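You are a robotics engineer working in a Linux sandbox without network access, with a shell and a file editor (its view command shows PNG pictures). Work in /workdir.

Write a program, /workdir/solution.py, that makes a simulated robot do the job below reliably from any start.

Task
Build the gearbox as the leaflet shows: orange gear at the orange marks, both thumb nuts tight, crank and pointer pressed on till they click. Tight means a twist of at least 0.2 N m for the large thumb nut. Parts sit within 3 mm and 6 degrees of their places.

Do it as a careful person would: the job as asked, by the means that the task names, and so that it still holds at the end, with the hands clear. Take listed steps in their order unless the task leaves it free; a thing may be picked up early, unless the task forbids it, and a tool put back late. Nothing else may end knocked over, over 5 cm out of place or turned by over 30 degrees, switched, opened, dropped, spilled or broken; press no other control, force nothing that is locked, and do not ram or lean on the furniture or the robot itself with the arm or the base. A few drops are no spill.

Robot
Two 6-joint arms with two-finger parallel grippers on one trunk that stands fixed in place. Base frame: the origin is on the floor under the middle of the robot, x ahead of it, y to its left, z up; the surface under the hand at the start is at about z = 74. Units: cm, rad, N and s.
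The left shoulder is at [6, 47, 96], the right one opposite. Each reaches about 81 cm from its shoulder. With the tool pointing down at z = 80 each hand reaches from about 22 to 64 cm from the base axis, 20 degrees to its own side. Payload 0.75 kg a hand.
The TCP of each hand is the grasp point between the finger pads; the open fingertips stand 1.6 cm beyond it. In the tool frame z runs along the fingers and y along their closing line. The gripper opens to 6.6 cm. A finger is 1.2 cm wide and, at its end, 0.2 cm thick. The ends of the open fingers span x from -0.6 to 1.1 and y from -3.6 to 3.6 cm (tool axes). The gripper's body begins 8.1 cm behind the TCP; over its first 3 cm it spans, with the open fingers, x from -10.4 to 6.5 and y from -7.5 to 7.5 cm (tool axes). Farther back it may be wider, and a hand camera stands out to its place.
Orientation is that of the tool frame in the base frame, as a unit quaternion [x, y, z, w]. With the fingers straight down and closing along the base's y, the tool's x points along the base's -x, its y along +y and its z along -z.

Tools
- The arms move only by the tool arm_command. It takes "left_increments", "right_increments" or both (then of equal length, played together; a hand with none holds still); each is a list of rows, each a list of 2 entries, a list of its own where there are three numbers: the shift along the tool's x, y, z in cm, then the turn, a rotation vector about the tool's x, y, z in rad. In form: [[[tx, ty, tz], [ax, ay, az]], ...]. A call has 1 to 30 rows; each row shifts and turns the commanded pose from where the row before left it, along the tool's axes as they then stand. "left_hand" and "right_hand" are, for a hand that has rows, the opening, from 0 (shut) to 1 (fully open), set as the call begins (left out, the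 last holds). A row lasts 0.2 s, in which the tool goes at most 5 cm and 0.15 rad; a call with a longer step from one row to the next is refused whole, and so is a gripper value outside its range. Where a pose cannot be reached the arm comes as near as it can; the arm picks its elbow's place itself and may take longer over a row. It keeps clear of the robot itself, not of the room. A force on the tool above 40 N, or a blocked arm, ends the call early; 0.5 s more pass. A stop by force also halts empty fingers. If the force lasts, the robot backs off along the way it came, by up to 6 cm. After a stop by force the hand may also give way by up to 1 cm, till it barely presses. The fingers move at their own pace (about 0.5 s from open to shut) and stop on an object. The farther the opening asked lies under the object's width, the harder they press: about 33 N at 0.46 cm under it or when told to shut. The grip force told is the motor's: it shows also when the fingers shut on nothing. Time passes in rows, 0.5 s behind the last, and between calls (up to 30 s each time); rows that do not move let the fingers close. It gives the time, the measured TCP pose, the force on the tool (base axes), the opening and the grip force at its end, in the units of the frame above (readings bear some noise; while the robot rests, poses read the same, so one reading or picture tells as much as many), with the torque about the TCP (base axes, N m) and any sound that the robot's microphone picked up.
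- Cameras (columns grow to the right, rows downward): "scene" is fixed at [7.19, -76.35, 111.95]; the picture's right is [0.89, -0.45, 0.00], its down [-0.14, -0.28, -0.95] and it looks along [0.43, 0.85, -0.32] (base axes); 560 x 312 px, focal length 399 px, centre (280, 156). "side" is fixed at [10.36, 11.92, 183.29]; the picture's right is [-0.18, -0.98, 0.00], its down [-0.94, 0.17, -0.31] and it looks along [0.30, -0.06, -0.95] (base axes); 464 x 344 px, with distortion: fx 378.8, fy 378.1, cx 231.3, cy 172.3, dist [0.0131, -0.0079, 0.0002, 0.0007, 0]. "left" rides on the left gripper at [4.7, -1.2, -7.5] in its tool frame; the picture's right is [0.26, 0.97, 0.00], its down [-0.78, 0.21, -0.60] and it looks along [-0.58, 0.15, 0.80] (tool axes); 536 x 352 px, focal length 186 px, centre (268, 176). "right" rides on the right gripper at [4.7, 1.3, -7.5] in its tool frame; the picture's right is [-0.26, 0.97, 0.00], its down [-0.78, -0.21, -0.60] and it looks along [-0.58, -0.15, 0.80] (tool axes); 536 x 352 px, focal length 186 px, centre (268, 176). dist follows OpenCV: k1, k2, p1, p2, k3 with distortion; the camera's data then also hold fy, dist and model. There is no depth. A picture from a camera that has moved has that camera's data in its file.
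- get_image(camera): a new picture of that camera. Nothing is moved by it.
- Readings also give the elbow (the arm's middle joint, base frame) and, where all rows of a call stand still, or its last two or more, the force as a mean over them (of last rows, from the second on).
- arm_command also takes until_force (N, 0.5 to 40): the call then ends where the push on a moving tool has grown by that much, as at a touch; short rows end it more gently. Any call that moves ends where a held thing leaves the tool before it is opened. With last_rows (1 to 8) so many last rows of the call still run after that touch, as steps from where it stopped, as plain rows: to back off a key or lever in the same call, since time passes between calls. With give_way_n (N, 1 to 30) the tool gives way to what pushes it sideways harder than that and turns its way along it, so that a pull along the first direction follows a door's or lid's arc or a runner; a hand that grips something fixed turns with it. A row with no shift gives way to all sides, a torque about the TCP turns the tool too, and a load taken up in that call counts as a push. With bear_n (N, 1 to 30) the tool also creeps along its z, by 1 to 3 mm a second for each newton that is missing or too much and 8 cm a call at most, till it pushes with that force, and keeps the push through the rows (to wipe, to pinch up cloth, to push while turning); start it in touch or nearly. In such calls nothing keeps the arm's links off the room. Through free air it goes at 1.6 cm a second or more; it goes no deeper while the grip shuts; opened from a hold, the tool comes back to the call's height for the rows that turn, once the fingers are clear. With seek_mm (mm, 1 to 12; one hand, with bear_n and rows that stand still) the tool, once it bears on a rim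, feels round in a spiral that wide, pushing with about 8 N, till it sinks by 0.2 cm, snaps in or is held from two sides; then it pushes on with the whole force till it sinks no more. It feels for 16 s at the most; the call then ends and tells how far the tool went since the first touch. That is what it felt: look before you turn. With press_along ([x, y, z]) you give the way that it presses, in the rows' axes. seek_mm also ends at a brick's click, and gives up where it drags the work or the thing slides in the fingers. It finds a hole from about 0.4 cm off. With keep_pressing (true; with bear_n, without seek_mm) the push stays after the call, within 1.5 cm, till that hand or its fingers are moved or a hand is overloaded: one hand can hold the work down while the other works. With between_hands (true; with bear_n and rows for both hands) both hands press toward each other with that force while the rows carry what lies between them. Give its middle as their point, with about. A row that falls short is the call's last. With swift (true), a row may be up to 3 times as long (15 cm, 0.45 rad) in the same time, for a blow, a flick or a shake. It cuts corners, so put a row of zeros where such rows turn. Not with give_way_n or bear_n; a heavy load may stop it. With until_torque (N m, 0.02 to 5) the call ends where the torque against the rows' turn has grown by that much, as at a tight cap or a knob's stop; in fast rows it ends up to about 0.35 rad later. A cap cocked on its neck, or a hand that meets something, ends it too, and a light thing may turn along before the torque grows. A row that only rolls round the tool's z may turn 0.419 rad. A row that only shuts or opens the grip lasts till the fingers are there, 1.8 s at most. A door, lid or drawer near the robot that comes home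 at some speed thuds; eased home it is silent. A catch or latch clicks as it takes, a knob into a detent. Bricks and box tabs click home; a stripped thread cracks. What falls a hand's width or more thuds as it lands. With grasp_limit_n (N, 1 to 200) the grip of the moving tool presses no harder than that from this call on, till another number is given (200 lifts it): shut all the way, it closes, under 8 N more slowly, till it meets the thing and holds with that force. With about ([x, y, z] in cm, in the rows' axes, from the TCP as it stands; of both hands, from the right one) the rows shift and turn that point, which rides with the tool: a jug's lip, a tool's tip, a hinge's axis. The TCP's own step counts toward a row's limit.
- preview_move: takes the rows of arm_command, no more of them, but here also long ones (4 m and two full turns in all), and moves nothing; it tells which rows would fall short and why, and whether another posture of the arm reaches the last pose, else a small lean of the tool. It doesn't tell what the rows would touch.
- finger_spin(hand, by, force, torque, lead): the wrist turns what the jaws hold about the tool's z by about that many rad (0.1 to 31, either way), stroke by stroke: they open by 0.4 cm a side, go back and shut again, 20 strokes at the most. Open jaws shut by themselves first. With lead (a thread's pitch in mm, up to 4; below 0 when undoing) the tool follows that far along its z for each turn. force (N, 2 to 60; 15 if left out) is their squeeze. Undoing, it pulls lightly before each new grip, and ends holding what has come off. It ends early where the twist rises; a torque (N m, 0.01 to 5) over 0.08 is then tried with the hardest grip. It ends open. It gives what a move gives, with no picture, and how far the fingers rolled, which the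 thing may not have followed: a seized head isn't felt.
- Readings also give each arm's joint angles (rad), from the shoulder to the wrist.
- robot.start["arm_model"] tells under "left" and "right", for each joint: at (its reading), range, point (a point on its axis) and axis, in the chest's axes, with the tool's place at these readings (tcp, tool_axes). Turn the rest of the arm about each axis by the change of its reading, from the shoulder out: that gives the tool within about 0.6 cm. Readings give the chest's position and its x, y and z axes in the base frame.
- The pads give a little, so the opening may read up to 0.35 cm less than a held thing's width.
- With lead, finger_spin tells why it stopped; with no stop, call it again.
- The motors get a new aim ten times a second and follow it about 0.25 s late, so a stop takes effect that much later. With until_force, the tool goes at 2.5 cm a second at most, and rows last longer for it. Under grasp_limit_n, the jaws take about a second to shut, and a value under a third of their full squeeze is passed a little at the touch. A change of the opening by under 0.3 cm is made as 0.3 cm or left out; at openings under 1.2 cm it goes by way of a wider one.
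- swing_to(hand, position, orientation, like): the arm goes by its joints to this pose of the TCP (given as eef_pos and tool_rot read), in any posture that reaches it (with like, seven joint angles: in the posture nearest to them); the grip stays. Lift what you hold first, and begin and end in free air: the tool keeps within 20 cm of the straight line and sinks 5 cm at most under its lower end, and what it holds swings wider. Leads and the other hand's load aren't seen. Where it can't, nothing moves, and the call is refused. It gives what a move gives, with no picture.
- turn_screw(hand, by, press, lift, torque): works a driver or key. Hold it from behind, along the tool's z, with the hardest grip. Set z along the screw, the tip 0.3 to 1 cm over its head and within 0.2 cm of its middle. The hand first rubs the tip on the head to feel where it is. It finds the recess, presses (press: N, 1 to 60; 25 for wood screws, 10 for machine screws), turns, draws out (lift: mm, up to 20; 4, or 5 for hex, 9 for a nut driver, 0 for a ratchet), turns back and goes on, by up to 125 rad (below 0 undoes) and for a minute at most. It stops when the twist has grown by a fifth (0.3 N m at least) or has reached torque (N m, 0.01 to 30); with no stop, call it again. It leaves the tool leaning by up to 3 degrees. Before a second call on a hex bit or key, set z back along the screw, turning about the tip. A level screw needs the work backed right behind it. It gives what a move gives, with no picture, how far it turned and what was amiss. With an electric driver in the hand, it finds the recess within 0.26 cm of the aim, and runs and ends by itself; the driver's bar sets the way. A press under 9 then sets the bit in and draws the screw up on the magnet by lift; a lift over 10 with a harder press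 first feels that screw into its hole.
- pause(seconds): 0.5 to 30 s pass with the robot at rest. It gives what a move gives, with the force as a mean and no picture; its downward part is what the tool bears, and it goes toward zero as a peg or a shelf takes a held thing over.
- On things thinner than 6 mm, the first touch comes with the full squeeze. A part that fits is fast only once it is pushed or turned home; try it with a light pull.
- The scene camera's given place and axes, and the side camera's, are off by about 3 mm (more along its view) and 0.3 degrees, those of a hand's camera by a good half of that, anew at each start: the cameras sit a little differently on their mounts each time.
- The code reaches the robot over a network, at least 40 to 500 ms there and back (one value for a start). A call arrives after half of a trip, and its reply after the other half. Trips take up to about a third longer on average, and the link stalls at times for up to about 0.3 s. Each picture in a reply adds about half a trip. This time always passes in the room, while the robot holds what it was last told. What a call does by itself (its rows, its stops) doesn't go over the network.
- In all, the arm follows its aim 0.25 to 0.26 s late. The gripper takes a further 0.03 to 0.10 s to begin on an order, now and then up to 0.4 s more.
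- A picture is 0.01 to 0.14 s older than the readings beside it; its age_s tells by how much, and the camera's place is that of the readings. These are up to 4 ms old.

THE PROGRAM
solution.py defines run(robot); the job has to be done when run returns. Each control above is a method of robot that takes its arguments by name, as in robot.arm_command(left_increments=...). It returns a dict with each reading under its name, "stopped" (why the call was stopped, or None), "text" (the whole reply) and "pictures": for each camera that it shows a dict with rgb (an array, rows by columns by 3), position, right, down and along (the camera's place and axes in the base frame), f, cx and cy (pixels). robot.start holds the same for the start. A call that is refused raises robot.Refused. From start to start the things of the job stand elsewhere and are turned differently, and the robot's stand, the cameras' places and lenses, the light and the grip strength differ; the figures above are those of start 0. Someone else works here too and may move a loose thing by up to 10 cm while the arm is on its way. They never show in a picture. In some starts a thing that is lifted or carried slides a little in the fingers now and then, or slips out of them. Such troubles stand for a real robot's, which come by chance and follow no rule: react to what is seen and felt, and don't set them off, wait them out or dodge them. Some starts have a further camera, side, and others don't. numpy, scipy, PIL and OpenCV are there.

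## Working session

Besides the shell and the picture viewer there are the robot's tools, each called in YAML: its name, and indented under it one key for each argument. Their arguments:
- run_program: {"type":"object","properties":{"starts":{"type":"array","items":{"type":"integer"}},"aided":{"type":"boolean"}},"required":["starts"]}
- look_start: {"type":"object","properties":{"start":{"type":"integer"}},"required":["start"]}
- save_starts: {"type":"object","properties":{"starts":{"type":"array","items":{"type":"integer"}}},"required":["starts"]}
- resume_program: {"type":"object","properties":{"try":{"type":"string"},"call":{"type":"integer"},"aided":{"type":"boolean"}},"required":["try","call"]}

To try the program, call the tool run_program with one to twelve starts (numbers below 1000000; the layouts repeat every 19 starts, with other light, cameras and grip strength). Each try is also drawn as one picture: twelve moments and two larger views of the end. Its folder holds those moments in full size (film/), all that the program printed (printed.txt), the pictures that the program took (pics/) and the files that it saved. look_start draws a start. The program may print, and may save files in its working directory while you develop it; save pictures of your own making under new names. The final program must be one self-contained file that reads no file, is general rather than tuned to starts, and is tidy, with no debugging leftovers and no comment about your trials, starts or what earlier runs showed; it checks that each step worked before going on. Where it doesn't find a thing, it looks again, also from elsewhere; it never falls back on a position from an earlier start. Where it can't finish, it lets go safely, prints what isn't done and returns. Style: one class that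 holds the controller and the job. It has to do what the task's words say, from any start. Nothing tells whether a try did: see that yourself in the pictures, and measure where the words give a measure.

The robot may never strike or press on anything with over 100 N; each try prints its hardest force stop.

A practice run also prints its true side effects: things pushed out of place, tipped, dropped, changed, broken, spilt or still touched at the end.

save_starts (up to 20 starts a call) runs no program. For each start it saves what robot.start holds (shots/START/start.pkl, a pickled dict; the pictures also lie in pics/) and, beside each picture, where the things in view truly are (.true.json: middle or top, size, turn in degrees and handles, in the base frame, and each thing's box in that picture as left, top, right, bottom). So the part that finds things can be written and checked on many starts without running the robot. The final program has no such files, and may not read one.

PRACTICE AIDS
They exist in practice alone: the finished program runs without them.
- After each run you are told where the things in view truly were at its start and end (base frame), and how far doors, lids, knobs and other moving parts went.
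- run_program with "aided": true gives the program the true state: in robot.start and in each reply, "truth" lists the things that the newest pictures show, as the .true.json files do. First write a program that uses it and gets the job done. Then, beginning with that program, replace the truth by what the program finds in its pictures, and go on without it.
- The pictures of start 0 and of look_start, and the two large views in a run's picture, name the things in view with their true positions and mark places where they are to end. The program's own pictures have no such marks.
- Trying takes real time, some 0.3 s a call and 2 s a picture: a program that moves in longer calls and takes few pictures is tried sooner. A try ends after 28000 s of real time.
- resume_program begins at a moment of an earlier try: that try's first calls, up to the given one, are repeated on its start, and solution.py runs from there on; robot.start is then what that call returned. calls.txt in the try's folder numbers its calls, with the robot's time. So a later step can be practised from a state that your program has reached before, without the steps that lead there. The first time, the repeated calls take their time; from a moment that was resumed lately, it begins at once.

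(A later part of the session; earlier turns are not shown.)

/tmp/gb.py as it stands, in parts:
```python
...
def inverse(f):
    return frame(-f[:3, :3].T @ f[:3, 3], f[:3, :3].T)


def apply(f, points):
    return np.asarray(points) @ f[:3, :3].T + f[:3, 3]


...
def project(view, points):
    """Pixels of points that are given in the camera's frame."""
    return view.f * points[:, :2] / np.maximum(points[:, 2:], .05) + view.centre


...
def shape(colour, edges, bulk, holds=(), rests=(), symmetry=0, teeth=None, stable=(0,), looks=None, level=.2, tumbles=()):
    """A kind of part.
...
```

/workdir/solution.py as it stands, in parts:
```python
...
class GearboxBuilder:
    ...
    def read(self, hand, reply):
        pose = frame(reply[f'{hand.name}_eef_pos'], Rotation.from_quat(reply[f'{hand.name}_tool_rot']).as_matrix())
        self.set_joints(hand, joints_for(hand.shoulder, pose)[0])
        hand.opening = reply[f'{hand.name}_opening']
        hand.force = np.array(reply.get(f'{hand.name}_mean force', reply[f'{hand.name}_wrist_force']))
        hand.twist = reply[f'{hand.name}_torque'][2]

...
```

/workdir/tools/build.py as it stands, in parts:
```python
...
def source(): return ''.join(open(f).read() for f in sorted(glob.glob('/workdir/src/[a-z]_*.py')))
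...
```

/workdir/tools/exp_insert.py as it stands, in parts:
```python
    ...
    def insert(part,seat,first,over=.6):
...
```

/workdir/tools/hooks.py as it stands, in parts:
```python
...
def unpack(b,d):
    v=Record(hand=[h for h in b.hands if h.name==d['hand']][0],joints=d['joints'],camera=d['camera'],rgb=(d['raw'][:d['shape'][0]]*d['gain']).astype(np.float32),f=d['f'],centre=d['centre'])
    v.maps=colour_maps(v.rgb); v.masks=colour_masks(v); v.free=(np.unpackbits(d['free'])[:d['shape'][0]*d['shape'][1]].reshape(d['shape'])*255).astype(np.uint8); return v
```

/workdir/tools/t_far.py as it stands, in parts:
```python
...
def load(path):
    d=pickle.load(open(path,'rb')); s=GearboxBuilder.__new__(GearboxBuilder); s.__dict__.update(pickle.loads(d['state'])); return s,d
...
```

```bash
cd /workdir; for s in 173 176; do echo == $s; grep -E "DROP|INSPECT|CAND|Unfinished" runs/050_start$s/log.txt | cut -c1-200 | sed -n 1,200p | awk '/DROP bearing/{f=1} f' | head -30; done; python - <<'E'
import pickle,glob
for n in (173,176):
    f=sorted(glob.glob(f'/workdir/runs/050_start{n}/insp/*.pkl'))[-1]
    import sys; sys.path.insert(0,'/workdir/tools')
    import hooks
    d=pickle.load(open(f,'rb'))
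    for t in d['truth']:
        if 'sealed' in t['name'] and t['tilt']>20 and t['tilt']<160: print(n,t['centre'],t['tilt'],t['yaw'])
E
```

```text
== 173
[632 1203s] DROP bearing -4.2 -1.4 12.8
[648 1233s] INSPECT RAISED bearing [48.4  6.2 82.1] -> [([47.3, 4.3, 82.6], 1, (0.97))]
[797 1469s] DROP bearing 4.7 2.1 12.8
[808 1496s] INSPECT RAISED bearing [48.1  6.2 82.1] -> []
[817 1523s] INSPECT RAISED bearing [49.1 -5.8 82.1] -> []
[826 1549s] INSPECT RAISED bearing [48.2  6.1 76.1] -> []
[835 1575s] INSPECT RAISED bearing [49.1 -5.8 76.2] -> []
[839 1583s] CAND bearing []
[848 1604s] CAND bearing []
[965 1817s] CAND bearing []
[974 1841s] INSPECT RAISED bearing [48.2  6.1 82.1] -> []
[983 1867s] INSPECT RAISED bearing [49.1 -5.9 82.1] -> []
[992 1893s] INSPECT RAISED bearing [48.2  6.  76.1] -> []
[1001 1919s] INSPECT RAISED bearing [49.1 -5.9 76.2] -> []
[1039 1995s] CAND bearing [([48, 61], 0.02)]
[1047 2016s] INSPECT  bearing [48.4 60.9 75.1] -> []
[1056 2041s] INSPECT RAISED bearing [48.2  6.1 82.1] -> []
[1065 2069s] INSPECT RAISED bearing [49.1 -5.9 82.1] -> []
[1074 2095s] INSPECT RAISED bearing [48.2  6.1 76.1] -> []
[1083 2121s] INSPECT RAISED bearing [49.1 -5.9 76.2] -> []
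[1121 2206s] CAND bearing []
[1130 2233s] INSPECT RAISED bearing [48.2  6.1 82.1] -> []
[1139 2262s] INSPECT RAISED bearing [49.1 -5.9 82.1] -> []
[1148 2290s] INSPECT RAISED bearing [48.2  6.1 76.1] -> []
[1157 2318s] INSPECT RAISED bearing [49.1 -5.9 76.2] -> []
    raise Unfinished(f'no {parts[0].name} was found')
gb.Unfinished: no bearing was found
[1201 2392s] DROP thumb nut -7.9 -1.9 11.9
[1220 2430s] INSPECT RAISED thumb nut [48.2  6.1 82.1] -> []
[1229 2456s] INSPECT RAISED thumb nut [49.2 -5.9 82.1] -> []
== 176
[802 1314s] DROP bearing 3.2 -0.7 12.3
[822 1354s] INSPECT RAISED bearing [46.3  6.7 82.1] -> []
[831 1379s] INSPECT RAISED bearing [45.9 -5.3 82.1] -> []
[840 1403s] INSPECT RAISED bearing [46.3  6.7 76.2] -> []
[849 1427s] INSPECT RAISED bearing [45.9 -5.4 76.2] -> []
[853 1434s] CAND bearing [([39, -3], 0.95)]
[857 1444s] INSPECT  bearing [38.8 -3.2 75.1] -> [([38.6, -3.1, 74.5], 1, (1.0))]
[932 1544s] DROP bearing 7.9 -1.6 11.4
[952 1585s] INSPECT RAISED bearing [46.4  6.5 82.1] -> []
[961 1609s] INSPECT RAISED bearing [45.9 -5.5 82.1] -> []
[970 1633s] INSPECT RAISED bearing [46.3  6.5 76.2] -> []
[979 1657s] INSPECT RAISED bearing [45.9 -5.4 76.2] -> []
[983 1665s] CAND bearing []
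[992 1683s] CAND bearing []
[1029 1747s] CAND bearing [([40, -7], 0.48)]
[1037 1764s] INSPECT  bearing [40.2 -6.5 75.1] -> []
[1046 1788s] INSPECT RAISED bearing [46.3  6.5 82.1] -> []
[1055 1812s] INSPECT RAISED bearing [45.9 -5.5 82.1] -> []
[1064 1836s] INSPECT RAISED bearing [46.3  6.5 76.2] -> []
[1073 1860s] INSPECT RAISED bearing [45.8 -5.4 76.1] -> []
[1113 1929s] CAND bearing [([40, -7], 0.25)]
[1121 1945s] INSPECT  bearing [40.1 -6.5 75.1] -> []
[1130 1968s] INSPECT RAISED bearing [46.3  6.5 82.1] -> []
[1139 1992s] INSPECT RAISED bearing [45.9 -5.4 82.1] -> []
[1148 2016s] INSPECT RAISED bearing [46.3  6.6 76.2] -> []
[1157 2040s] INSPECT RAISED bearing [45.9 -5.4 76.1] -> []
[1195 2116s] CAND bearing [([19, -21], 0.31), ([40, -6], 0.15)]
[1203 2132s] INSPECT  bearing [ 19.  -20.6  75.1] -> []
[1211 2152s] INSPECT  bearing [40.1 -6.4 75.1] -> []
[1220 2179s] INSPECT RAISED bearing [46.3  6.6 82.1] -> []
173 [55.1, -3.0, 75.3] 90 -77.0
176 [40.0, -5.3, 75.3] 90 169.0
176 [37.0, -4.7, 75.3] 90 -12.0
```

```bash
cd /workdir/tools; cat > t_rim.py <<'E'
from t_far import *
rows=[]
for n,cs,tr in (('176',['1037','1121'],[40,-5.3,75.3]),('173',['0835','0817'],[55.1,-3,75.3])):
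  for c in cs:
    s,d=load(f'/workdir/runs/050_start{n}/insp/{c}.pkl'); V=[unpack(s,v) for v in d['views']]; row=[]
    for v in V:
        p=project(v,apply(inverse(v.camera),[tr]))[0].astype(int)
        im=cv2.copyMakeBorder((255*np.clip(v.rgb[...,::-1]/255,0,1)**.8).astype(np.uint8),40,40,40,40,0)
        p=np.clip(p,0,[535,v.rgb.shape[0]-1]); row.append(cv2.resize(im[p[1]:p[1]+80,p[0]:p[0]+80],None,fx=3,fy=3,interpolation=cv2.INTER_CUBIC))
    rows.append(np.hstack(row+[row[0]*0]*(4-len(row))))
cv2.imwrite('/workdir/view/a.png',np.vstack(rows))
E
python t_rim.py
```

```text
(no output)
```

View /workdir/view/a.png

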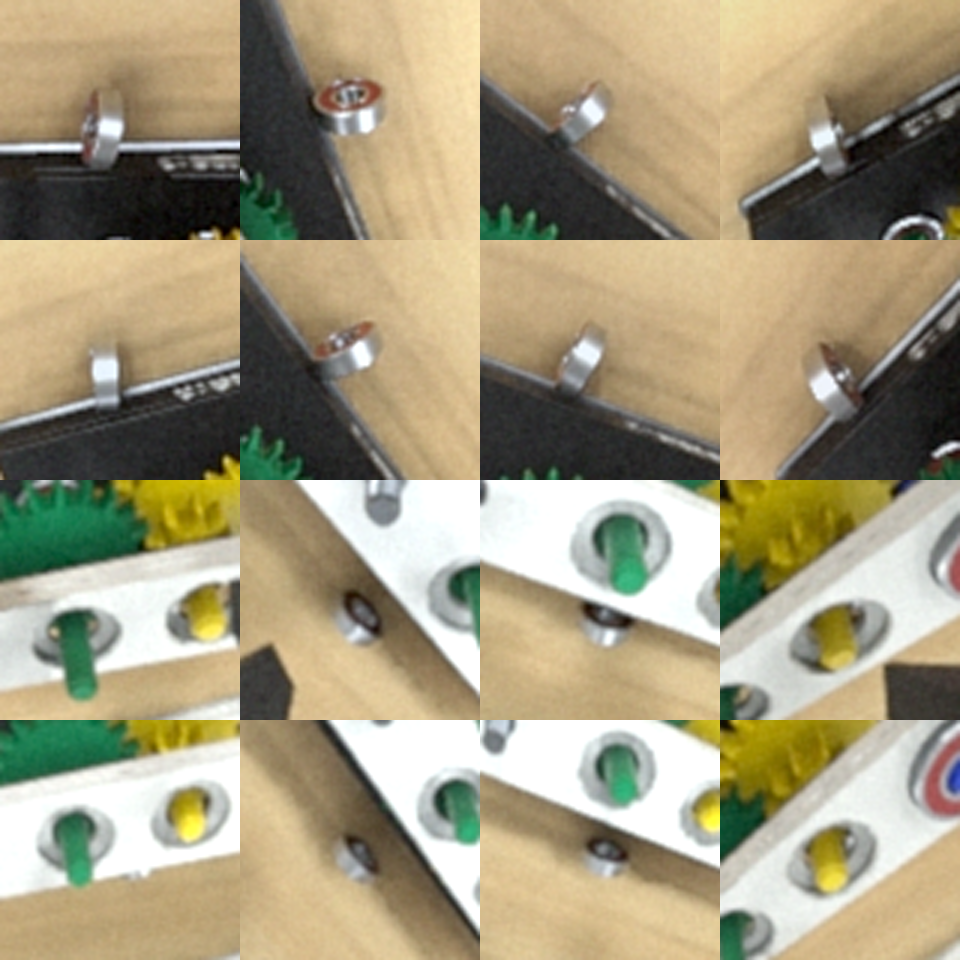

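```bash
cd /workdir; grep -hE "^[A-Za-z_.]*(Error|Exception|Setback|Unfinished|Refused)" runs/049_*/log.txt runs/050_*/log.txt | sed 's/[0-9]\+/N/g' | sort | uniq -c; sed -n 1,100p src/a_geo.py; sed -n 158,410p src/a_geo.py
```

```text
      3 gb.Unfinished: no bearing was found
      2 gb.Unfinished: no crank was found
      1 gb.Unfinished: no green gear was found
      1 gb.Unfinished: no sleeve was found
      1 gb.Unfinished: no yellow gear was found
      1 gb.Unfinished: the bearing cannot be taken as it lies
      3 gb.Unfinished: the bearing could not be fitted
      1 gb.Unfinished: the bridge cannot be taken as it lies
      1 gb.Unfinished: the crank cannot be taken as it lies
      1 gb.Unfinished: the green gear cannot be taken as it lies
      2 gb.Unfinished: the pointer cannot be taken as it lies
      1 gb.Unfinished: the pointer could not be fitted
      1 gb.Unfinished: the thumb nut cannot be taken as it lies
"""Builds the gearbox of the leaflet with two soft arms, guided by their hand cameras.

Lengths are in cm, angles in rad, forces in N; poses are 4 x 4 matrices.
The base's frame has its x along the row of pockets, away from the orange marks.
"""
import math
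from itertools import product
from types import SimpleNamespace as Record

import cv2
import numpy as np
from scipy.linalg import block_diag
from scipy.spatial import ConvexHull
from scipy.spatial.transform import Rotation

cv2.setNumThreads(1)
UP = np.array([0., 0., 1.])
DOWN = np.diag([-1., 1., -1.])
TABLE = 74.


# ---------------------------------------------------------------- frames

def turn(vector):
    """Rotation matrix of a rotation vector."""
    return cv2.Rodrigues(np.asarray(vector, float).reshape(3))[0]


def turn_vector(rot):
    return Rotation.from_matrix(rot).as_rotvec()


def about_y(angle):
    c, s = math.cos(angle), math.sin(angle)
    return np.array([[c, 0, s], [0, 1, 0], [-s, 0, c]])


def about_z(angle):
    c, s = math.cos(angle), math.sin(angle)
    return np.array([[c, -s, 0], [s, c, 0], [0, 0, 1]])


def unit(vector):
    return vector / np.linalg.norm(vector, axis=-1, keepdims=True)


def aligning(start, end):
    """The shortest rotation that takes one unit vector to another."""
    axis = np.cross(start, end)
    size = np.linalg.norm(axis)
    return turn(axis / size * math.atan2(size, start @ end) if size > 1e-9 else [0, math.pi * (start @ end < 0), 0])


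def frame(place=(0, 0, 0), rot=None):
    out = np.eye(4)
    out[:3, 3] = place
    if rot is not None:
        out[:3, :3] = rot
    return out


def inverse(f):
    return frame(-f[:3, :3].T @ f[:3, 3], f[:3, :3].T)


def apply(f, points):
    return np.asarray(points) @ f[:3, :3].T + f[:3, 3]


def shifted(f, by):
    return frame(f[:3, 3] + by, f[:3, :3])


def shifted_all(frames, height):
    return np.array([shifted(f, height * UP) for f in frames])


def spun(f, angle):
    return frame(f[:3, 3], f[:3, :3] @ about_z(angle))


def turned(f, vector, about):
    """A frame turned by a rotation vector about a point."""
    rot = turn(vector)
    return frame(about + rot @ (f[:3, 3] - about), rot @ f[:3, :3])


def lever(place, rot):
    """Maps a shift and a turn about a place, in the axes rot, to a twist about the origin."""
    return np.block([[rot, np.cross(np.eye(3), place) @ rot], [np.zeros((3, 3)), rot]])


def tilt_of(f):
    return math.acos(min(1., max(-1., f[2, 2])))


def ramp(value, low, high):
    return np.clip((value - low) / (high - low), 0, 1)


    angle = np.arange(count) * 2 * np.pi / count
    radius = radius * (1 + np.pi ** 2 / (3 * count ** 2))
    return np.add(centre, radius * np.c_[np.cos(angle), np.sin(angle)])


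def rectangle(left, right, near, far):
    return np.array([[left, near], [right, near], [right, far], [left, far]], float)


def rounded(half_length, half_width, radius):
    """A rectangle with round corners and further points along its long sides."""
    corner = ring(radius, count=16)
    corners = corner + np.sign(corner + 1e-9) * [half_length - radius, half_width - radius]
    sides = [[x, y] for x in np.linspace(-.8, .8, 9) * half_length for y in (-half_width, half_width)]
    return np.vstack([corners, sides])


def solid(colour, *layers, sign=1, sigma=1., shows=None):
    """Convex hull of outlines, each given as (points, height); a single one is a flat patch.

    Its edge is looked for in the map of its colour (sign -1: it has less of it than what lies around),
    and trusted to sigma, one number or one for each layer. It may show another colour than that.
    """
    points = np.vstack([np.c_[outline, np.full(len(outline), z)] for outline, z in layers])
    sigmas = np.repeat(np.broadcast_to(sigma, len(layers)), [len(outline) for outline, _ in layers])
    flat = len(layers) == 1
    planes = None if flat else np.unique(ConvexHull(points).equations.round(4), axis=0)
    return Record(points=points, planes=planes, colour=colour, sign=sign, sigmas=sigmas, flat=flat,
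                  shows=shows or (colour if sign > 0 else None))


def cylinder(colour, radius, low, high, centre=(0, 0), chamfer=0., count=24, **more):
    layers = [(ring(radius, centre, count), low + chamfer), (ring(radius, centre, count), high - chamfer)]
    layers += [(ring(radius - chamfer, centre, count), z) for z in (low, high) if chamfer]
    return solid(colour, *layers, **more)


def prism(colour, outline, low, high, **more):
    return solid(colour, (outline, low), (outline, high), **more)


def depth_in(part, points):
    """How far the points lie outside a solid, at the least; below zero inside."""
    return (points @ part.planes[:, :3].T + part.planes[:, 3]).max(1)


def cloud(solids, spacing):
    """Points spread over the surfaces of solids."""
    found = []
    for part in solids:
        for a, b, c in part.points[ConvexHull(part.points).simplices]:
            count = int(max(np.linalg.norm(b - a), np.linalg.norm(c - a), np.linalg.norm(c - b)) / spacing * 1.5) + 1
            u, v = np.array([(i, j) for i in range(count + 1) for j in range(count + 1 - i)]).T / count
            found.append(a + np.outer(u, b - a) + np.outer(v, c - a))
    found = np.vstack(found)
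    found = found[np.argsort(-np.linalg.norm(found - found.mean(0), axis=1))]
    return found[np.unique(np.round(found / spacing), axis=0, return_index=True)[1]]


def hidden(solids, eye, points, margin):
    """Which of the points lie behind one of the solids, seen from the eye (all in the solids' frame)."""
    out = np.zeros(len(points), bool)
    rays = points - eye
    for part in solids:
        slope = rays @ part.planes[:, :3].T + 1e-12
        cross = (margin - part.planes[:, 3] - part.planes[:, :3] @ eye) / slope
        enter = np.where(slope < 0, cross, 0).max(1)
        out |= (enter < np.minimum(np.where(slope > 0, cross, 1).min(1), .975)) & (enter > 0)
    return out


# ---------------------------------------------------------------- pictures

WOOD = np.array([210., 181., 131.])
REDNESS = np.array([1, -.5, -.5])
COLOURS = (None, 'orange', 'yellow', 'green', 'blue', 'red', 'seal', 'dark', 'white')


def wood_gain(rgb):
    """Gains per channel that bring the table top in a picture to its standard colour."""
    pixels = rgb[::3, ::3].reshape(-1, 3).astype(float) + 4
    x, y = np.log(pixels[:, 0] / pixels[:, 1]), np.log(pixels[:, 1] / pixels[:, 2])
    wood = (x > .03) & (x < .35) & (y > .18) & (y < .6) & (pixels[:, 0] > 110) & (pixels[:, 0] < 256)
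    return (WOOD + 4) / np.median(pixels[wood], axis=0) if wood.sum() > 400 else None


def colour_maps(rgb):
    """For each colour a picture that is higher on things of that colour than around them."""
    r, g, b = cv2.split(cv2.log(cv2.GaussianBlur(rgb, (0, 0), .8) + 6))
    x, y = r - g, g - b
    lit = ramp(np.maximum(r, np.maximum(g, b)), 3.3, 3.7)
    return {
        'orange': lit * ramp(x, .17, .47) * ramp(y - .35 * x, .08, .25),
        'yellow': lit * ramp(y, .5, .85) * ramp(x, .42, .3) * ramp(x, -.35, -.2),
        'green': lit * ramp(x, -.08, -.45) * ramp(y, -.15, .05),
        'blue': lit * ramp(y, -.15, -.6) * ramp(x, .25, .1),
        'red': lit * ramp(x, .35, .75) * ramp(y - .35 * x, .15, -.05) * ramp(y, -.3, -.18),
        'seal': lit * ramp(x - np.abs(y), .03, .3),
        'dark': -1.2 * r,
        'slate': -1.2 * r + .6 * ramp(r - b, .4, .15),
        'white': 2.5 * b,
    }


def colour_masks(view):
    """For each colour, and for wood and for pale grey, the pixels that have it, by one or more thresholds."""
    r, g, b = cv2.split(cv2.GaussianBlur(view.rgb, (0, 0), .8) + 6)
    x, y = np.log(r / g), np.log(g / b)
    grey, dull = ((np.hypot(x, y) < most) | (np.maximum(r, np.maximum(g, b)) < 45) for most in (.22, .45))
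    masks = {colour: [view.maps[colour] > level for level in (.5, .22)] for colour in COLOURS[1:7]}
    masks['grey'], masks['dull'] = [grey], [dull]
    masks['dark'] = [grey & (g < 105), grey & (g < 130), dull & (g < 80), dull & (g < 110)]
    masks['white'] = [grey & (b > level) for level in (222, 200, 240)]
    clipped = r > .96 * r.max()
    masks['wood'] = [(.045 - .12 * clipped < x) & (x < .245) & (np.abs(y - .33) < .15 + .03 * clipped) & (r > 80)]
    masks['pale'] = [(np.hypot(x, y - .03) < .15) & (g > 115)]
    return masks


def project(view, points):
    """Pixels of points that are given in the camera's frame."""
    return view.f * points[:, :2] / np.maximum(points[:, 2:], .05) + view.centre


def pick(picture, pixels, outside=None):
    pixels = pixels.astype(np.float32)
    border = cv2.BORDER_REPLICATE if outside is None else cv2.BORDER_CONSTANT
    return cv2.remap(picture, pixels[..., 0], pixels[..., 1], cv2.INTER_LINEAR, borderMode=border, borderValue=outside or 0)


def hull(view, points):
    """The corners of a convex thing's outline: their numbers and their pixels."""
    ahead = np.flatnonzero(points[:, 2] > .8)
    if len(ahead) < 3:
        return ahead[:0], np.zeros((0, 2))
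    pixels = project(view, points[ahead])
    order = cv2.convexHull(pixels.astype(np.float32), returnPoints=False)[:, 0]
    return ahead[order], pixels[order]


def fill(mask, pixels, value=255):
    if len(pixels) > 2:
        cv2.fillConvexPoly(mask, np.round(np.clip(pixels, -2e4, 2e4) * 8).astype(np.int32), value, shift=3)


def paint(view, solids, to_camera, size, corner=0., zoom=1.):
    """Draws solids into a window of the picture; each pixel holds the number of its colour."""
    out = np.zeros(size, np.uint8)
    placed = [(part, apply(to_camera, part.points)) for part in solids]
    for part, seen in sorted(placed, key=lambda item: 0 if item[0].flat else -np.linalg.norm(item[1].mean(0))):
        if not (part.flat and to_camera[:3, 2] @ seen[0] > 0):
            fill(out, (hull(view, seen)[1] - corner + .5) * zoom - .5, COLOURS.index(part.shows))
    return out


def middle_of(mask):
    moments = cv2.moments(mask.astype(np.float32))
    return np.array([moments['m10'], moments['m01']]) / (moments['m00'] + 1e-9)


def grown(mask, pixels):
    return cv2.dilate(mask.astype(np.uint8), np.ones((2 * pixels + 1,) * 2, np.uint8)) > 0


def filled(mask, convex):
    """A patch without its holes, or its convex hull."""
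    contours = cv2.findContours(mask.astype(np.uint8), cv2.RETR_EXTERNAL, cv2.CHAIN_APPROX_SIMPLE)[0]
    contours = [cv2.convexHull(np.vstack(contours))] if convex else contours
    return cv2.drawContours(np.zeros(mask.shape, np.uint8), contours, -1, 1, -1) > 0


def climb(score, pose, moves, sizes=(1, .5, .25)):
    """Tries the moves, each a function of a pose and a size, for as long as they raise the score."""
    best = score(pose)
    for size in sizes:
        for _ in range(5):
            before = best
            for move in moves:
                for sign in (1, -1):
                    trial = move(pose, sign * size)
                    value = score(trial)
                    if value > best:
                        best, pose = value, trial
                        break
            if best < before + .003:
                break
    return best, pose


def outline(view, solids, to_camera, step=3.):
    """Points on the outline of a thing, in its own frame, with their normals in the picture."""
    shapes, covers, rows = [], {}, []
    for part in solids:
        seen = apply(to_camera, part.points)
        order, pixels = hull(view, seen)
        if len(order) > 2 and not (part.flat and to_camera[:3, 2] @ seen[0] > 0):
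            shapes.append((part, order, pixels, seen[:, 2]))
            if not part.flat:
                fill(covers.setdefault(part.colour, np.zeros(view.free.shape, np.uint8)), pixels)
    for part, order, pixels, depth in shapes:
        after = np.roll(order, -1)
        side = np.roll(pixels, -1, 0) - pixels
        length = np.hypot(*side.T) + 1e-9
        ends = np.cumsum(length)
        at = np.arange(step / 2, min(ends[-1], 6000), step)
        k = np.searchsorted(ends, at)
        share = 1 - (ends[k] - at) / length[k]
        first, second = order[k], after[k]
        weight = share * depth[first] / (share * depth[first] + (1 - share) * depth[second])
        pixel = pixels[k] + share[:, None] * side[k]
        normal = side[k][:, ::-1] * [1, -1] / length[k][:, None]
        sigma = np.maximum(part.sigmas[first], part.sigmas[second])
        keep = (pixel > 3).all(1) & (pixel < np.array(view.free.shape[::-1]) - 4).all(1) & np.isfinite(sigma)
        if keep.any():
            keep &= pick(view.free, pixel[None])[0] > 200
            if not part.flat:
                keep &= pick(covers[part.colour], (pixel + 1.8 * normal)[None])[0] < 100
            points = part.points[first] + weight[:, None] * (part.points[second] - part.points[first])
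            rows.append((points[keep], part.sign * normal[keep], np.full(keep.sum(), part.colour), sigma[keep]))
    rows.append((np.zeros((0, 3)), np.zeros((0, 2)), np.zeros(0, str), np.zeros(0)))
    return Record(**dict(zip(('points', 'normals', 'colours', 'sigmas'), map(np.concatenate, zip(*rows)))))


def find_edges(view, pixels, normals, colours, reach):
    """How far along its normal each point's edge lies, and how clear it is."""
    offsets = np.arange(-reach - 4, reach + 5.)
    lines = pixels[:, None] + offsets[None, :, None] * normals[:, None]
    level = np.zeros(lines.shape[:2], np.float32)
    for colour in set(colours):
        mine = colours == colour
        level[mine] = pick(view.maps[colour], lines[mine])
    score = (level[:, 2:-6] + level[:, 3:-5] - level[:, 5:-3] - level[:, 6:-2]) / 2
    free = pick(view.free, lines) > 200
    score = (np.minimum(score, .6) + .05 * score) * (free[:, 4:-4] & free[:, 2:-6] & free[:, 6:-2])
    best = np.argmax(score * np.exp(-.5 * (offsets[4:-4] / reach) ** 2), 1)
    clear, coarse = score[np.arange(len(pixels)), best], offsets[4:-4][best]
    fine = np.arange(-3, 3.1, .5)
    lines = pixels[:, None] + (coarse[:, None] + fine)[..., None] * normals[:, None]
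    along = normals[:, None, ::-1] * [.7, -.7]
    rgb = pick(view.rgb, lines + along) + pick(view.rgb, lines - along)
    change = rgb[:, 1:4].sum(1) - rgb[:, -4:-1].sum(1)
    change[colours == 'seal'] = REDNESS
    slope = np.maximum(np.einsum('nkc,nc->nk', rgb[:, :-2] - rgb[:, 2:], change), 0)
    slope = np.maximum(slope - .5 * slope.max(1, keepdims=True), 0) + 1e-9
    return coarse + slope @ fine[1:-1] / slope.sum(1), clear


def outline_match(view, samples, to_camera, reach):
    """The share of an outline that has a clear edge near it in the picture."""
    if len(samples.points) < 14:
        return 0.
    found, clear = find_edges(view, project(view, apply(to_camera, samples.points)), samples.normals, samples.colours, reach)
    return np.mean((clear > .14) * np.exp(-(1.4 * found / reach) ** 2))
```

```bash
cd /workdir; sed -n 140,366p src/c_core.py
```

```text
            return np.zeros((6, len(self.cov)))
        out = self.jacobian(thing.parent)
        if hasattr(thing, 'joints'):
            _, points, axes = links(thing.shoulder, thing.joints + thing.error[:6] + thing.error[6:])
            out[:, thing.at] = np.tile(np.c_[np.cross(points, axes), axes].T, 2)
        elif thing.at is not None:
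            axes = np.eye(3) if thing.parent is None else self.pose_of(thing.parent)[:3, :3]
            out[:, thing.at] = lever(self.pose_of(thing)[:3, 3], axes)
        return out

    def change(self, step):
        for thing in self.things:
            part = step[thing.at]
            if hasattr(thing, 'joints'):
                thing.error += part
            elif thing.pose is not None and part.any():
                thing.pose = frame(thing.pose[:3, 3] + part[:3], turn(part[3:]) @ thing.pose[:3, :3])

    def loosen(self, thing, sigmas, about=None):
        """Allows for a thing having shifted, and turned about a point, by about so much, in its parent's frame."""
        spread = lever(np.zeros(3) if about is None else about - thing.pose[:3, 3], np.eye(3)) * sigmas
        self.cov[thing.at, thing.at] += spread @ spread.T

    def assume(self, thing, pose, sigmas, parent=None):
        """Forgets what was known of a thing and takes it to be at a pose in its parent's frame."""
        thing.pose, thing.parent = pose, parent
        self.cov[thing.at] = self.cov[:, thing.at] = 0
        self.loosen(thing, sigmas)

    def attach(self, thing, parent, sigmas):
        """From now on the thing rides with this parent."""
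        pose = self.pose_of(thing)
        carrier = np.eye(4) if parent is None else self.pose_of(parent)
        rows = np.linalg.solve(lever(pose[:3, 3], carrier[:3, :3]), self.jacobian(thing) - self.jacobian(parent))
        self.cov[thing.at] = rows @ self.cov
        self.cov[:, thing.at] = self.cov @ rows.T
        thing.pose, thing.parent = inverse(carrier) @ pose, parent
        self.loosen(thing, sigmas)

    def pin(self, thing, other, pose, sigmas, axes):
        """Takes as measured that a thing stands to another as it would at this pose; the sigmas are in the given axes."""
        now = self.pose_of(thing)
        rows = np.linalg.solve(lever(now[:3, 3], axes), self.jacobian(thing) - self.jacobian(other))
        miss = np.r_[(pose - now)[:3, 3] @ axes, turn_vector(pose[:3, :3] @ now[:3, :3].T) @ axes]
        gain = self.cov @ rows.T @ np.linalg.inv(rows @ self.cov @ rows.T + np.diag(np.square(sigmas)))
        self.change(gain @ miss)
        self.cov -= gain @ rows @ self.cov

    # ------------------------------------------------------------ seeing

    def photograph(self, hand):
        picture = self.robot.get_image(camera=hand.name)['pictures'][hand.name]
        rgb = picture['rgb'][:int(picture['cy'] + .4 * picture['f'])]
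        gain = wood_gain(rgb)
        if gain is not None:
            hand.gain = gain
        view = Record(hand=hand, joints=hand.joints, camera=self.pose_of(hand.camera), rgb=(rgb * hand.gain).astype(np.float32),
                      f=picture['f'], centre=np.array([picture['cx'], picture['cy']]) - .5)
        view.maps = colour_maps(view.rgb)
        view.masks = colour_masks(view)
        covered = np.zeros(rgb.shape[:2], np.uint8)
        for part in finger(-1, hand.opening) + finger(1, hand.opening):
            fill(covered, hull(view, apply(inverse(hand.camera.pose), part.points))[1])
        view.free = 255 - cv2.dilate(covered, np.ones((7, 7), np.uint8))
        return view

    def in_view(self, view, farthest=45.):
        to_camera = inverse(view.camera)
        found = []
        for part in self.parts:
            if part.pose is not None:
                centre = apply(to_camera @ self.pose_of(part), part.shape.centre)
                if -part.shape.radius < centre[2] and np.linalg.norm(centre) < farthest + part.shape.radius:
                    pixels = project(view, apply(to_camera @ self.pose_of(part), part.shape.points))
                    if (pixels.max(0) > 0).all() and (pixels.min(0) < view.free.shape[::-1]).all():
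                        found.append(part)
        return found

    def visible_outline(self, view, thing, others):
        """A thing's outline, but for what other parts hide and what is dark before the dark base."""
        camera, pose = self.pose_of(view.hand.camera), self.pose_of(thing)
        samples = outline(view, thing.shape.edges, inverse(camera) @ pose)
        points, eye = apply(pose, samples.points), camera[:3, 3]
        rays = (points - eye) / np.linalg.norm(points - eye, axis=1)[:, None]
        keep = np.ones(len(points), bool)
        for other in others:
            to_other = inverse(self.pose_of(other))
            toward = apply(inverse(to_other), other.shape.centre) - eye
            near = toward @ toward - (rays @ toward) ** 2 < (other.shape.radius + .3) ** 2
            solids = [part for part in other.shape.bulk if other is not thing or part.colour is None]
            if near.any() and (other is not thing or thing is self.base):
                keep[near] &= ~hidden(solids, apply(to_other, eye), apply(to_other, points[near]), .12)
            if other is self.base and thing is not self.base:
                keep &= ~(np.isin(samples.colours, ('dark', 'slate')) & hidden(solids[:1], apply(to_other, eye), apply(to_other, points + 40 * rays), .3))
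        return select(samples, keep)

    def match_teeth(self, view, gear):
        """Spins a gear's model so that its teeth lie where the picture has them."""
        teeth = gear.shape.teeth
        angles = np.arange(8 * teeth.count) * np.pi / (4 * teeth.count)
        points = np.c_[ring(teeth.radius, count=len(angles)), np.full(len(angles), teeth.level)]
        pixels = project(view, apply(inverse(self.pose_of(view.hand.camera)) @ self.pose_of(gear), points))[None]
        free = (pick(view.free, pixels)[0] > 200) & (pixels[0] > 0).all(1)
        level = pick(view.maps[gear.shape.colour], pixels)[0]
        level = (level - sum(np.roll(level, k) for k in range(-4, 4)) / 8) * free
        wave = level @ np.exp(1j * teeth.count * angles)
        if abs(wave) > 2:
            gear.pose = spun(gear.pose, np.angle(wave) / teeth.count)
            axis = gear.pose[:3, 2]
            self.cov[gear.at, gear.at][3:, 3:] += np.outer(axis, axis) * (.5 / teeth.count) ** 2

    def edge_rows(self, view, thing, samples, share, farthest=24):
        """How far the picture's edges lie from a thing's outline, and how a twist of the thing moves that."""
        camera = self.pose_of(view.hand.camera)
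        points = apply(self.pose_of(thing), samples.points)
        seen = apply(inverse(camera), points)
        slope = np.c_[samples.normals, -(samples.normals * seen[:, :2]).sum(1) / seen[:, 2]]
        slope = view.f / seen[:, 2:] * slope @ camera[:3, :3].T
        rows = np.c_[slope, np.cross(points, slope)]
        relative = self.jacobian(thing) - self.jacobian(view.hand.camera)
        spread = np.sqrt(np.maximum(((rows @ (relative @ self.cov @ relative.T)) * rows).sum(1), 0))
        reach = int(max(3, share * min(2.5 * np.percentile(spread, 80), farthest)))
        found, clear = find_edges(view, project(view, seen), samples.normals, samples.colours, reach)
        return Record(rows=rows, relative=relative, found=found, clear=clear > .14, sigmas=samples.sigmas, reach=reach)

    def correct(self, view, things, farthest=24, least=.4, start=0.):
        """Fits the things' outlines to the picture, from a first step of the filter on.

        Each thing's support tells how much of its outline was found; with less than the least its fit doesn't count.
        """
        others, total, samples, gain = self.in_view(view), np.zeros(len(self.cov)) + start, {}, None
        self.change(total)
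        for thing in things:
            thing.support = None
        for stage, share in enumerate((1, .5, .25, .1, 0)):
            fits = []
            for thing in things:
                if stage in (0, 2):
                    if thing.shape.teeth:
                        self.match_teeth(view, thing)
                    samples[id(thing)] = self.visible_outline(view, thing, others)
                if len(samples[id(thing)].points) >= (40 if thing is self.base else 14):
                    fit = self.edge_rows(view, thing, samples[id(thing)], share, farthest)
                    if stage >= 3:
                        thing.support = np.mean(fit.clear & (np.abs(fit.found) < 1.2 + .3 * fit.sigmas))
                    if stage < 3 or thing.support > least:
                        fits.append(fit)
            step, gain = self.solve(fits, total)
            self.change(step)
            total += step
        if gain is not None:
            self.cov -= gain @ self.cov
            self.cov = (self.cov + self.cov.T) / 2
        view.camera = self.pose_of(view.hand.camera)

    def solve(self, fits, total):
        """One robust step of the filter, given how far it has gone from its prior, and the filter's gain."""
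        if not fits:
            return -total, None
        relative = np.vstack([fit.relative for fit in fits])
        spread = self.cov @ relative.T
        step = np.zeros(len(total))
        for _ in range(3):
            weights, pulls = [], []
            for fit in fits:
                scale = fit.sigmas * max(.6, fit.reach / 4)
                miss = (fit.found - fit.rows @ (fit.relative @ step)) / scale
                weight = fit.clear / scale ** 2 / (1 + miss ** 2) / max(1, len(scale) / 30)
                swell = fit.rows.T @ weight / (weight.sum() + 1 / .25 ** 2)
                weights.append(fit.rows.T @ (fit.rows * weight[:, None]) - np.outer(swell, fit.rows.T @ weight))
                pulls.append(fit.rows.T @ (weight * fit.found) - swell * (weight @ fit.found))
            weight = block_diag(*weights)
            blend = spread @ np.linalg.inv(np.eye(len(weight)) + weight @ relative @ spread)
            step = blend @ (np.concatenate(pulls) + weight @ relative @ total) - total
        return step, blend @ weight @ relative

    def fit_mount(self, hand):
        """Finds how the camera sits on the hand, from the fingertips against the brighter of two backgrounds."""
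        view = self.photograph(hand)
        first = self.robot.start['pictures'][hand.name]['rgb'][:len(view.rgb)]
        view.rgb = np.maximum(view.rgb, first * hand.gain).astype(np.float32)
        view.maps, view.free = colour_maps(view.rgb), np.full_like(view.free, 255)
        tips, total = Record(parent=hand, pose=np.eye(4), at=None), np.zeros(len(self.cov))
        for share in (1.3, .7, .4, .2, 0):
            samples = outline(view, [finger(side, hand.opening)[0] for side in (-1, 1)], inverse(hand.camera.pose))
            step, gain = self.solve([self.edge_rows(view, tips, select(samples, samples.points[:, 2] > -.8), share)], total)
            self.change(step)
            total += step
        self.cov -= gain @ self.cov

    def refit(self, view, part, poses, margin=0.):
        """Starts the fit of a part's outline from the likeliest of some poses. True if that beats the first by a margin."""
        others, scores = self.in_view(view), []
        for part.pose in poses:
            scores.append(outline_match(view, self.visible_outline(view, part, others), inverse(view.camera) @ self.pose_of(part), 7))
        best = np.argmax(scores) if max(scores) > scores[0] + margin else 0
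        part.pose = poses[best]
        return best > 0

    def likeliest_step(self, view, thing):
        """Of many steps that the filter allows, the one that brings a thing's outline nearest to the picture's edges."""
        samples, pose = self.visible_outline(view, thing, [thing]), self.pose_of(thing)
        steps = np.random.default_rng(0).multivariate_normal(np.zeros(len(self.cov)), self.cov, 800, check_valid='ignore')
        steps *= np.linspace(0, 2, len(steps))[:, None] ** .5
        twists = steps @ (self.jacobian(thing) - self.jacobian(view.hand.camera)).T
        return steps[np.argmax([outline_match(view, samples, inverse(view.camera) @ frame(twist[:3], turn(twist[3:])) @ pose, 10)
                                for twist in twists])]

    def look(self, hand):
        """Corrects the filter by a new picture.

        The base is sought widely while the arm's errors are little known, and so are it and the bridge where they fit badly.
        """
        view = self.photograph(hand)
        self.cov[hand.at, hand.at][6:, 6:] += np.diag(np.square(.25 * JOINT_WANDER))
        for part in self.parts:
            part.support = None
        if np.trace(self.cov[hand.at, hand.at][:6, :6]) > .023 ** 2:
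            self.correct(view, self.in_view(view, 32.), 12, .72, self.likeliest_step(view, self.base))
            return view
        self.correct(view, self.in_view(view, 32.))
        for part, level, shifts, sigmas in ((self.base, .45, BASE_SHIFTS, [.2, .2, 0, 0, 0, .02]),
                                            (self.bridge, .7, BRIDGE_SHIFTS, [.2, .2, .2, 0, 0, .02])):
            if part.seat is None and unseen(part, level) and self.refit(view, part, part.pose @ shifts, .1):
                self.loosen(part, sigmas)
                self.correct(view, self.in_view(view, 32.))
        return view
```

```bash
cd /workdir; python -c "import sys;sys.path.insert(0,'/workdir/tools');from build import source;open('/workdir/solution.py','w').write(source())"; cp solution.py finals/v2.py; python -m pyflakes solution.py 2>&1 | head; python -c "import ast;ast.parse(open('solution.py').read());print('ok')"; grep -nE "open\(|pickle|imwrite|truth|#" solution.py | grep -v -- "# ----" | head; wc -l solution.py; awk '{print length}' solution.py | sort -n | tail -3
```

```text
python3.13: No module named pyflakes
ok
2323 solution.py
150
153
154
```

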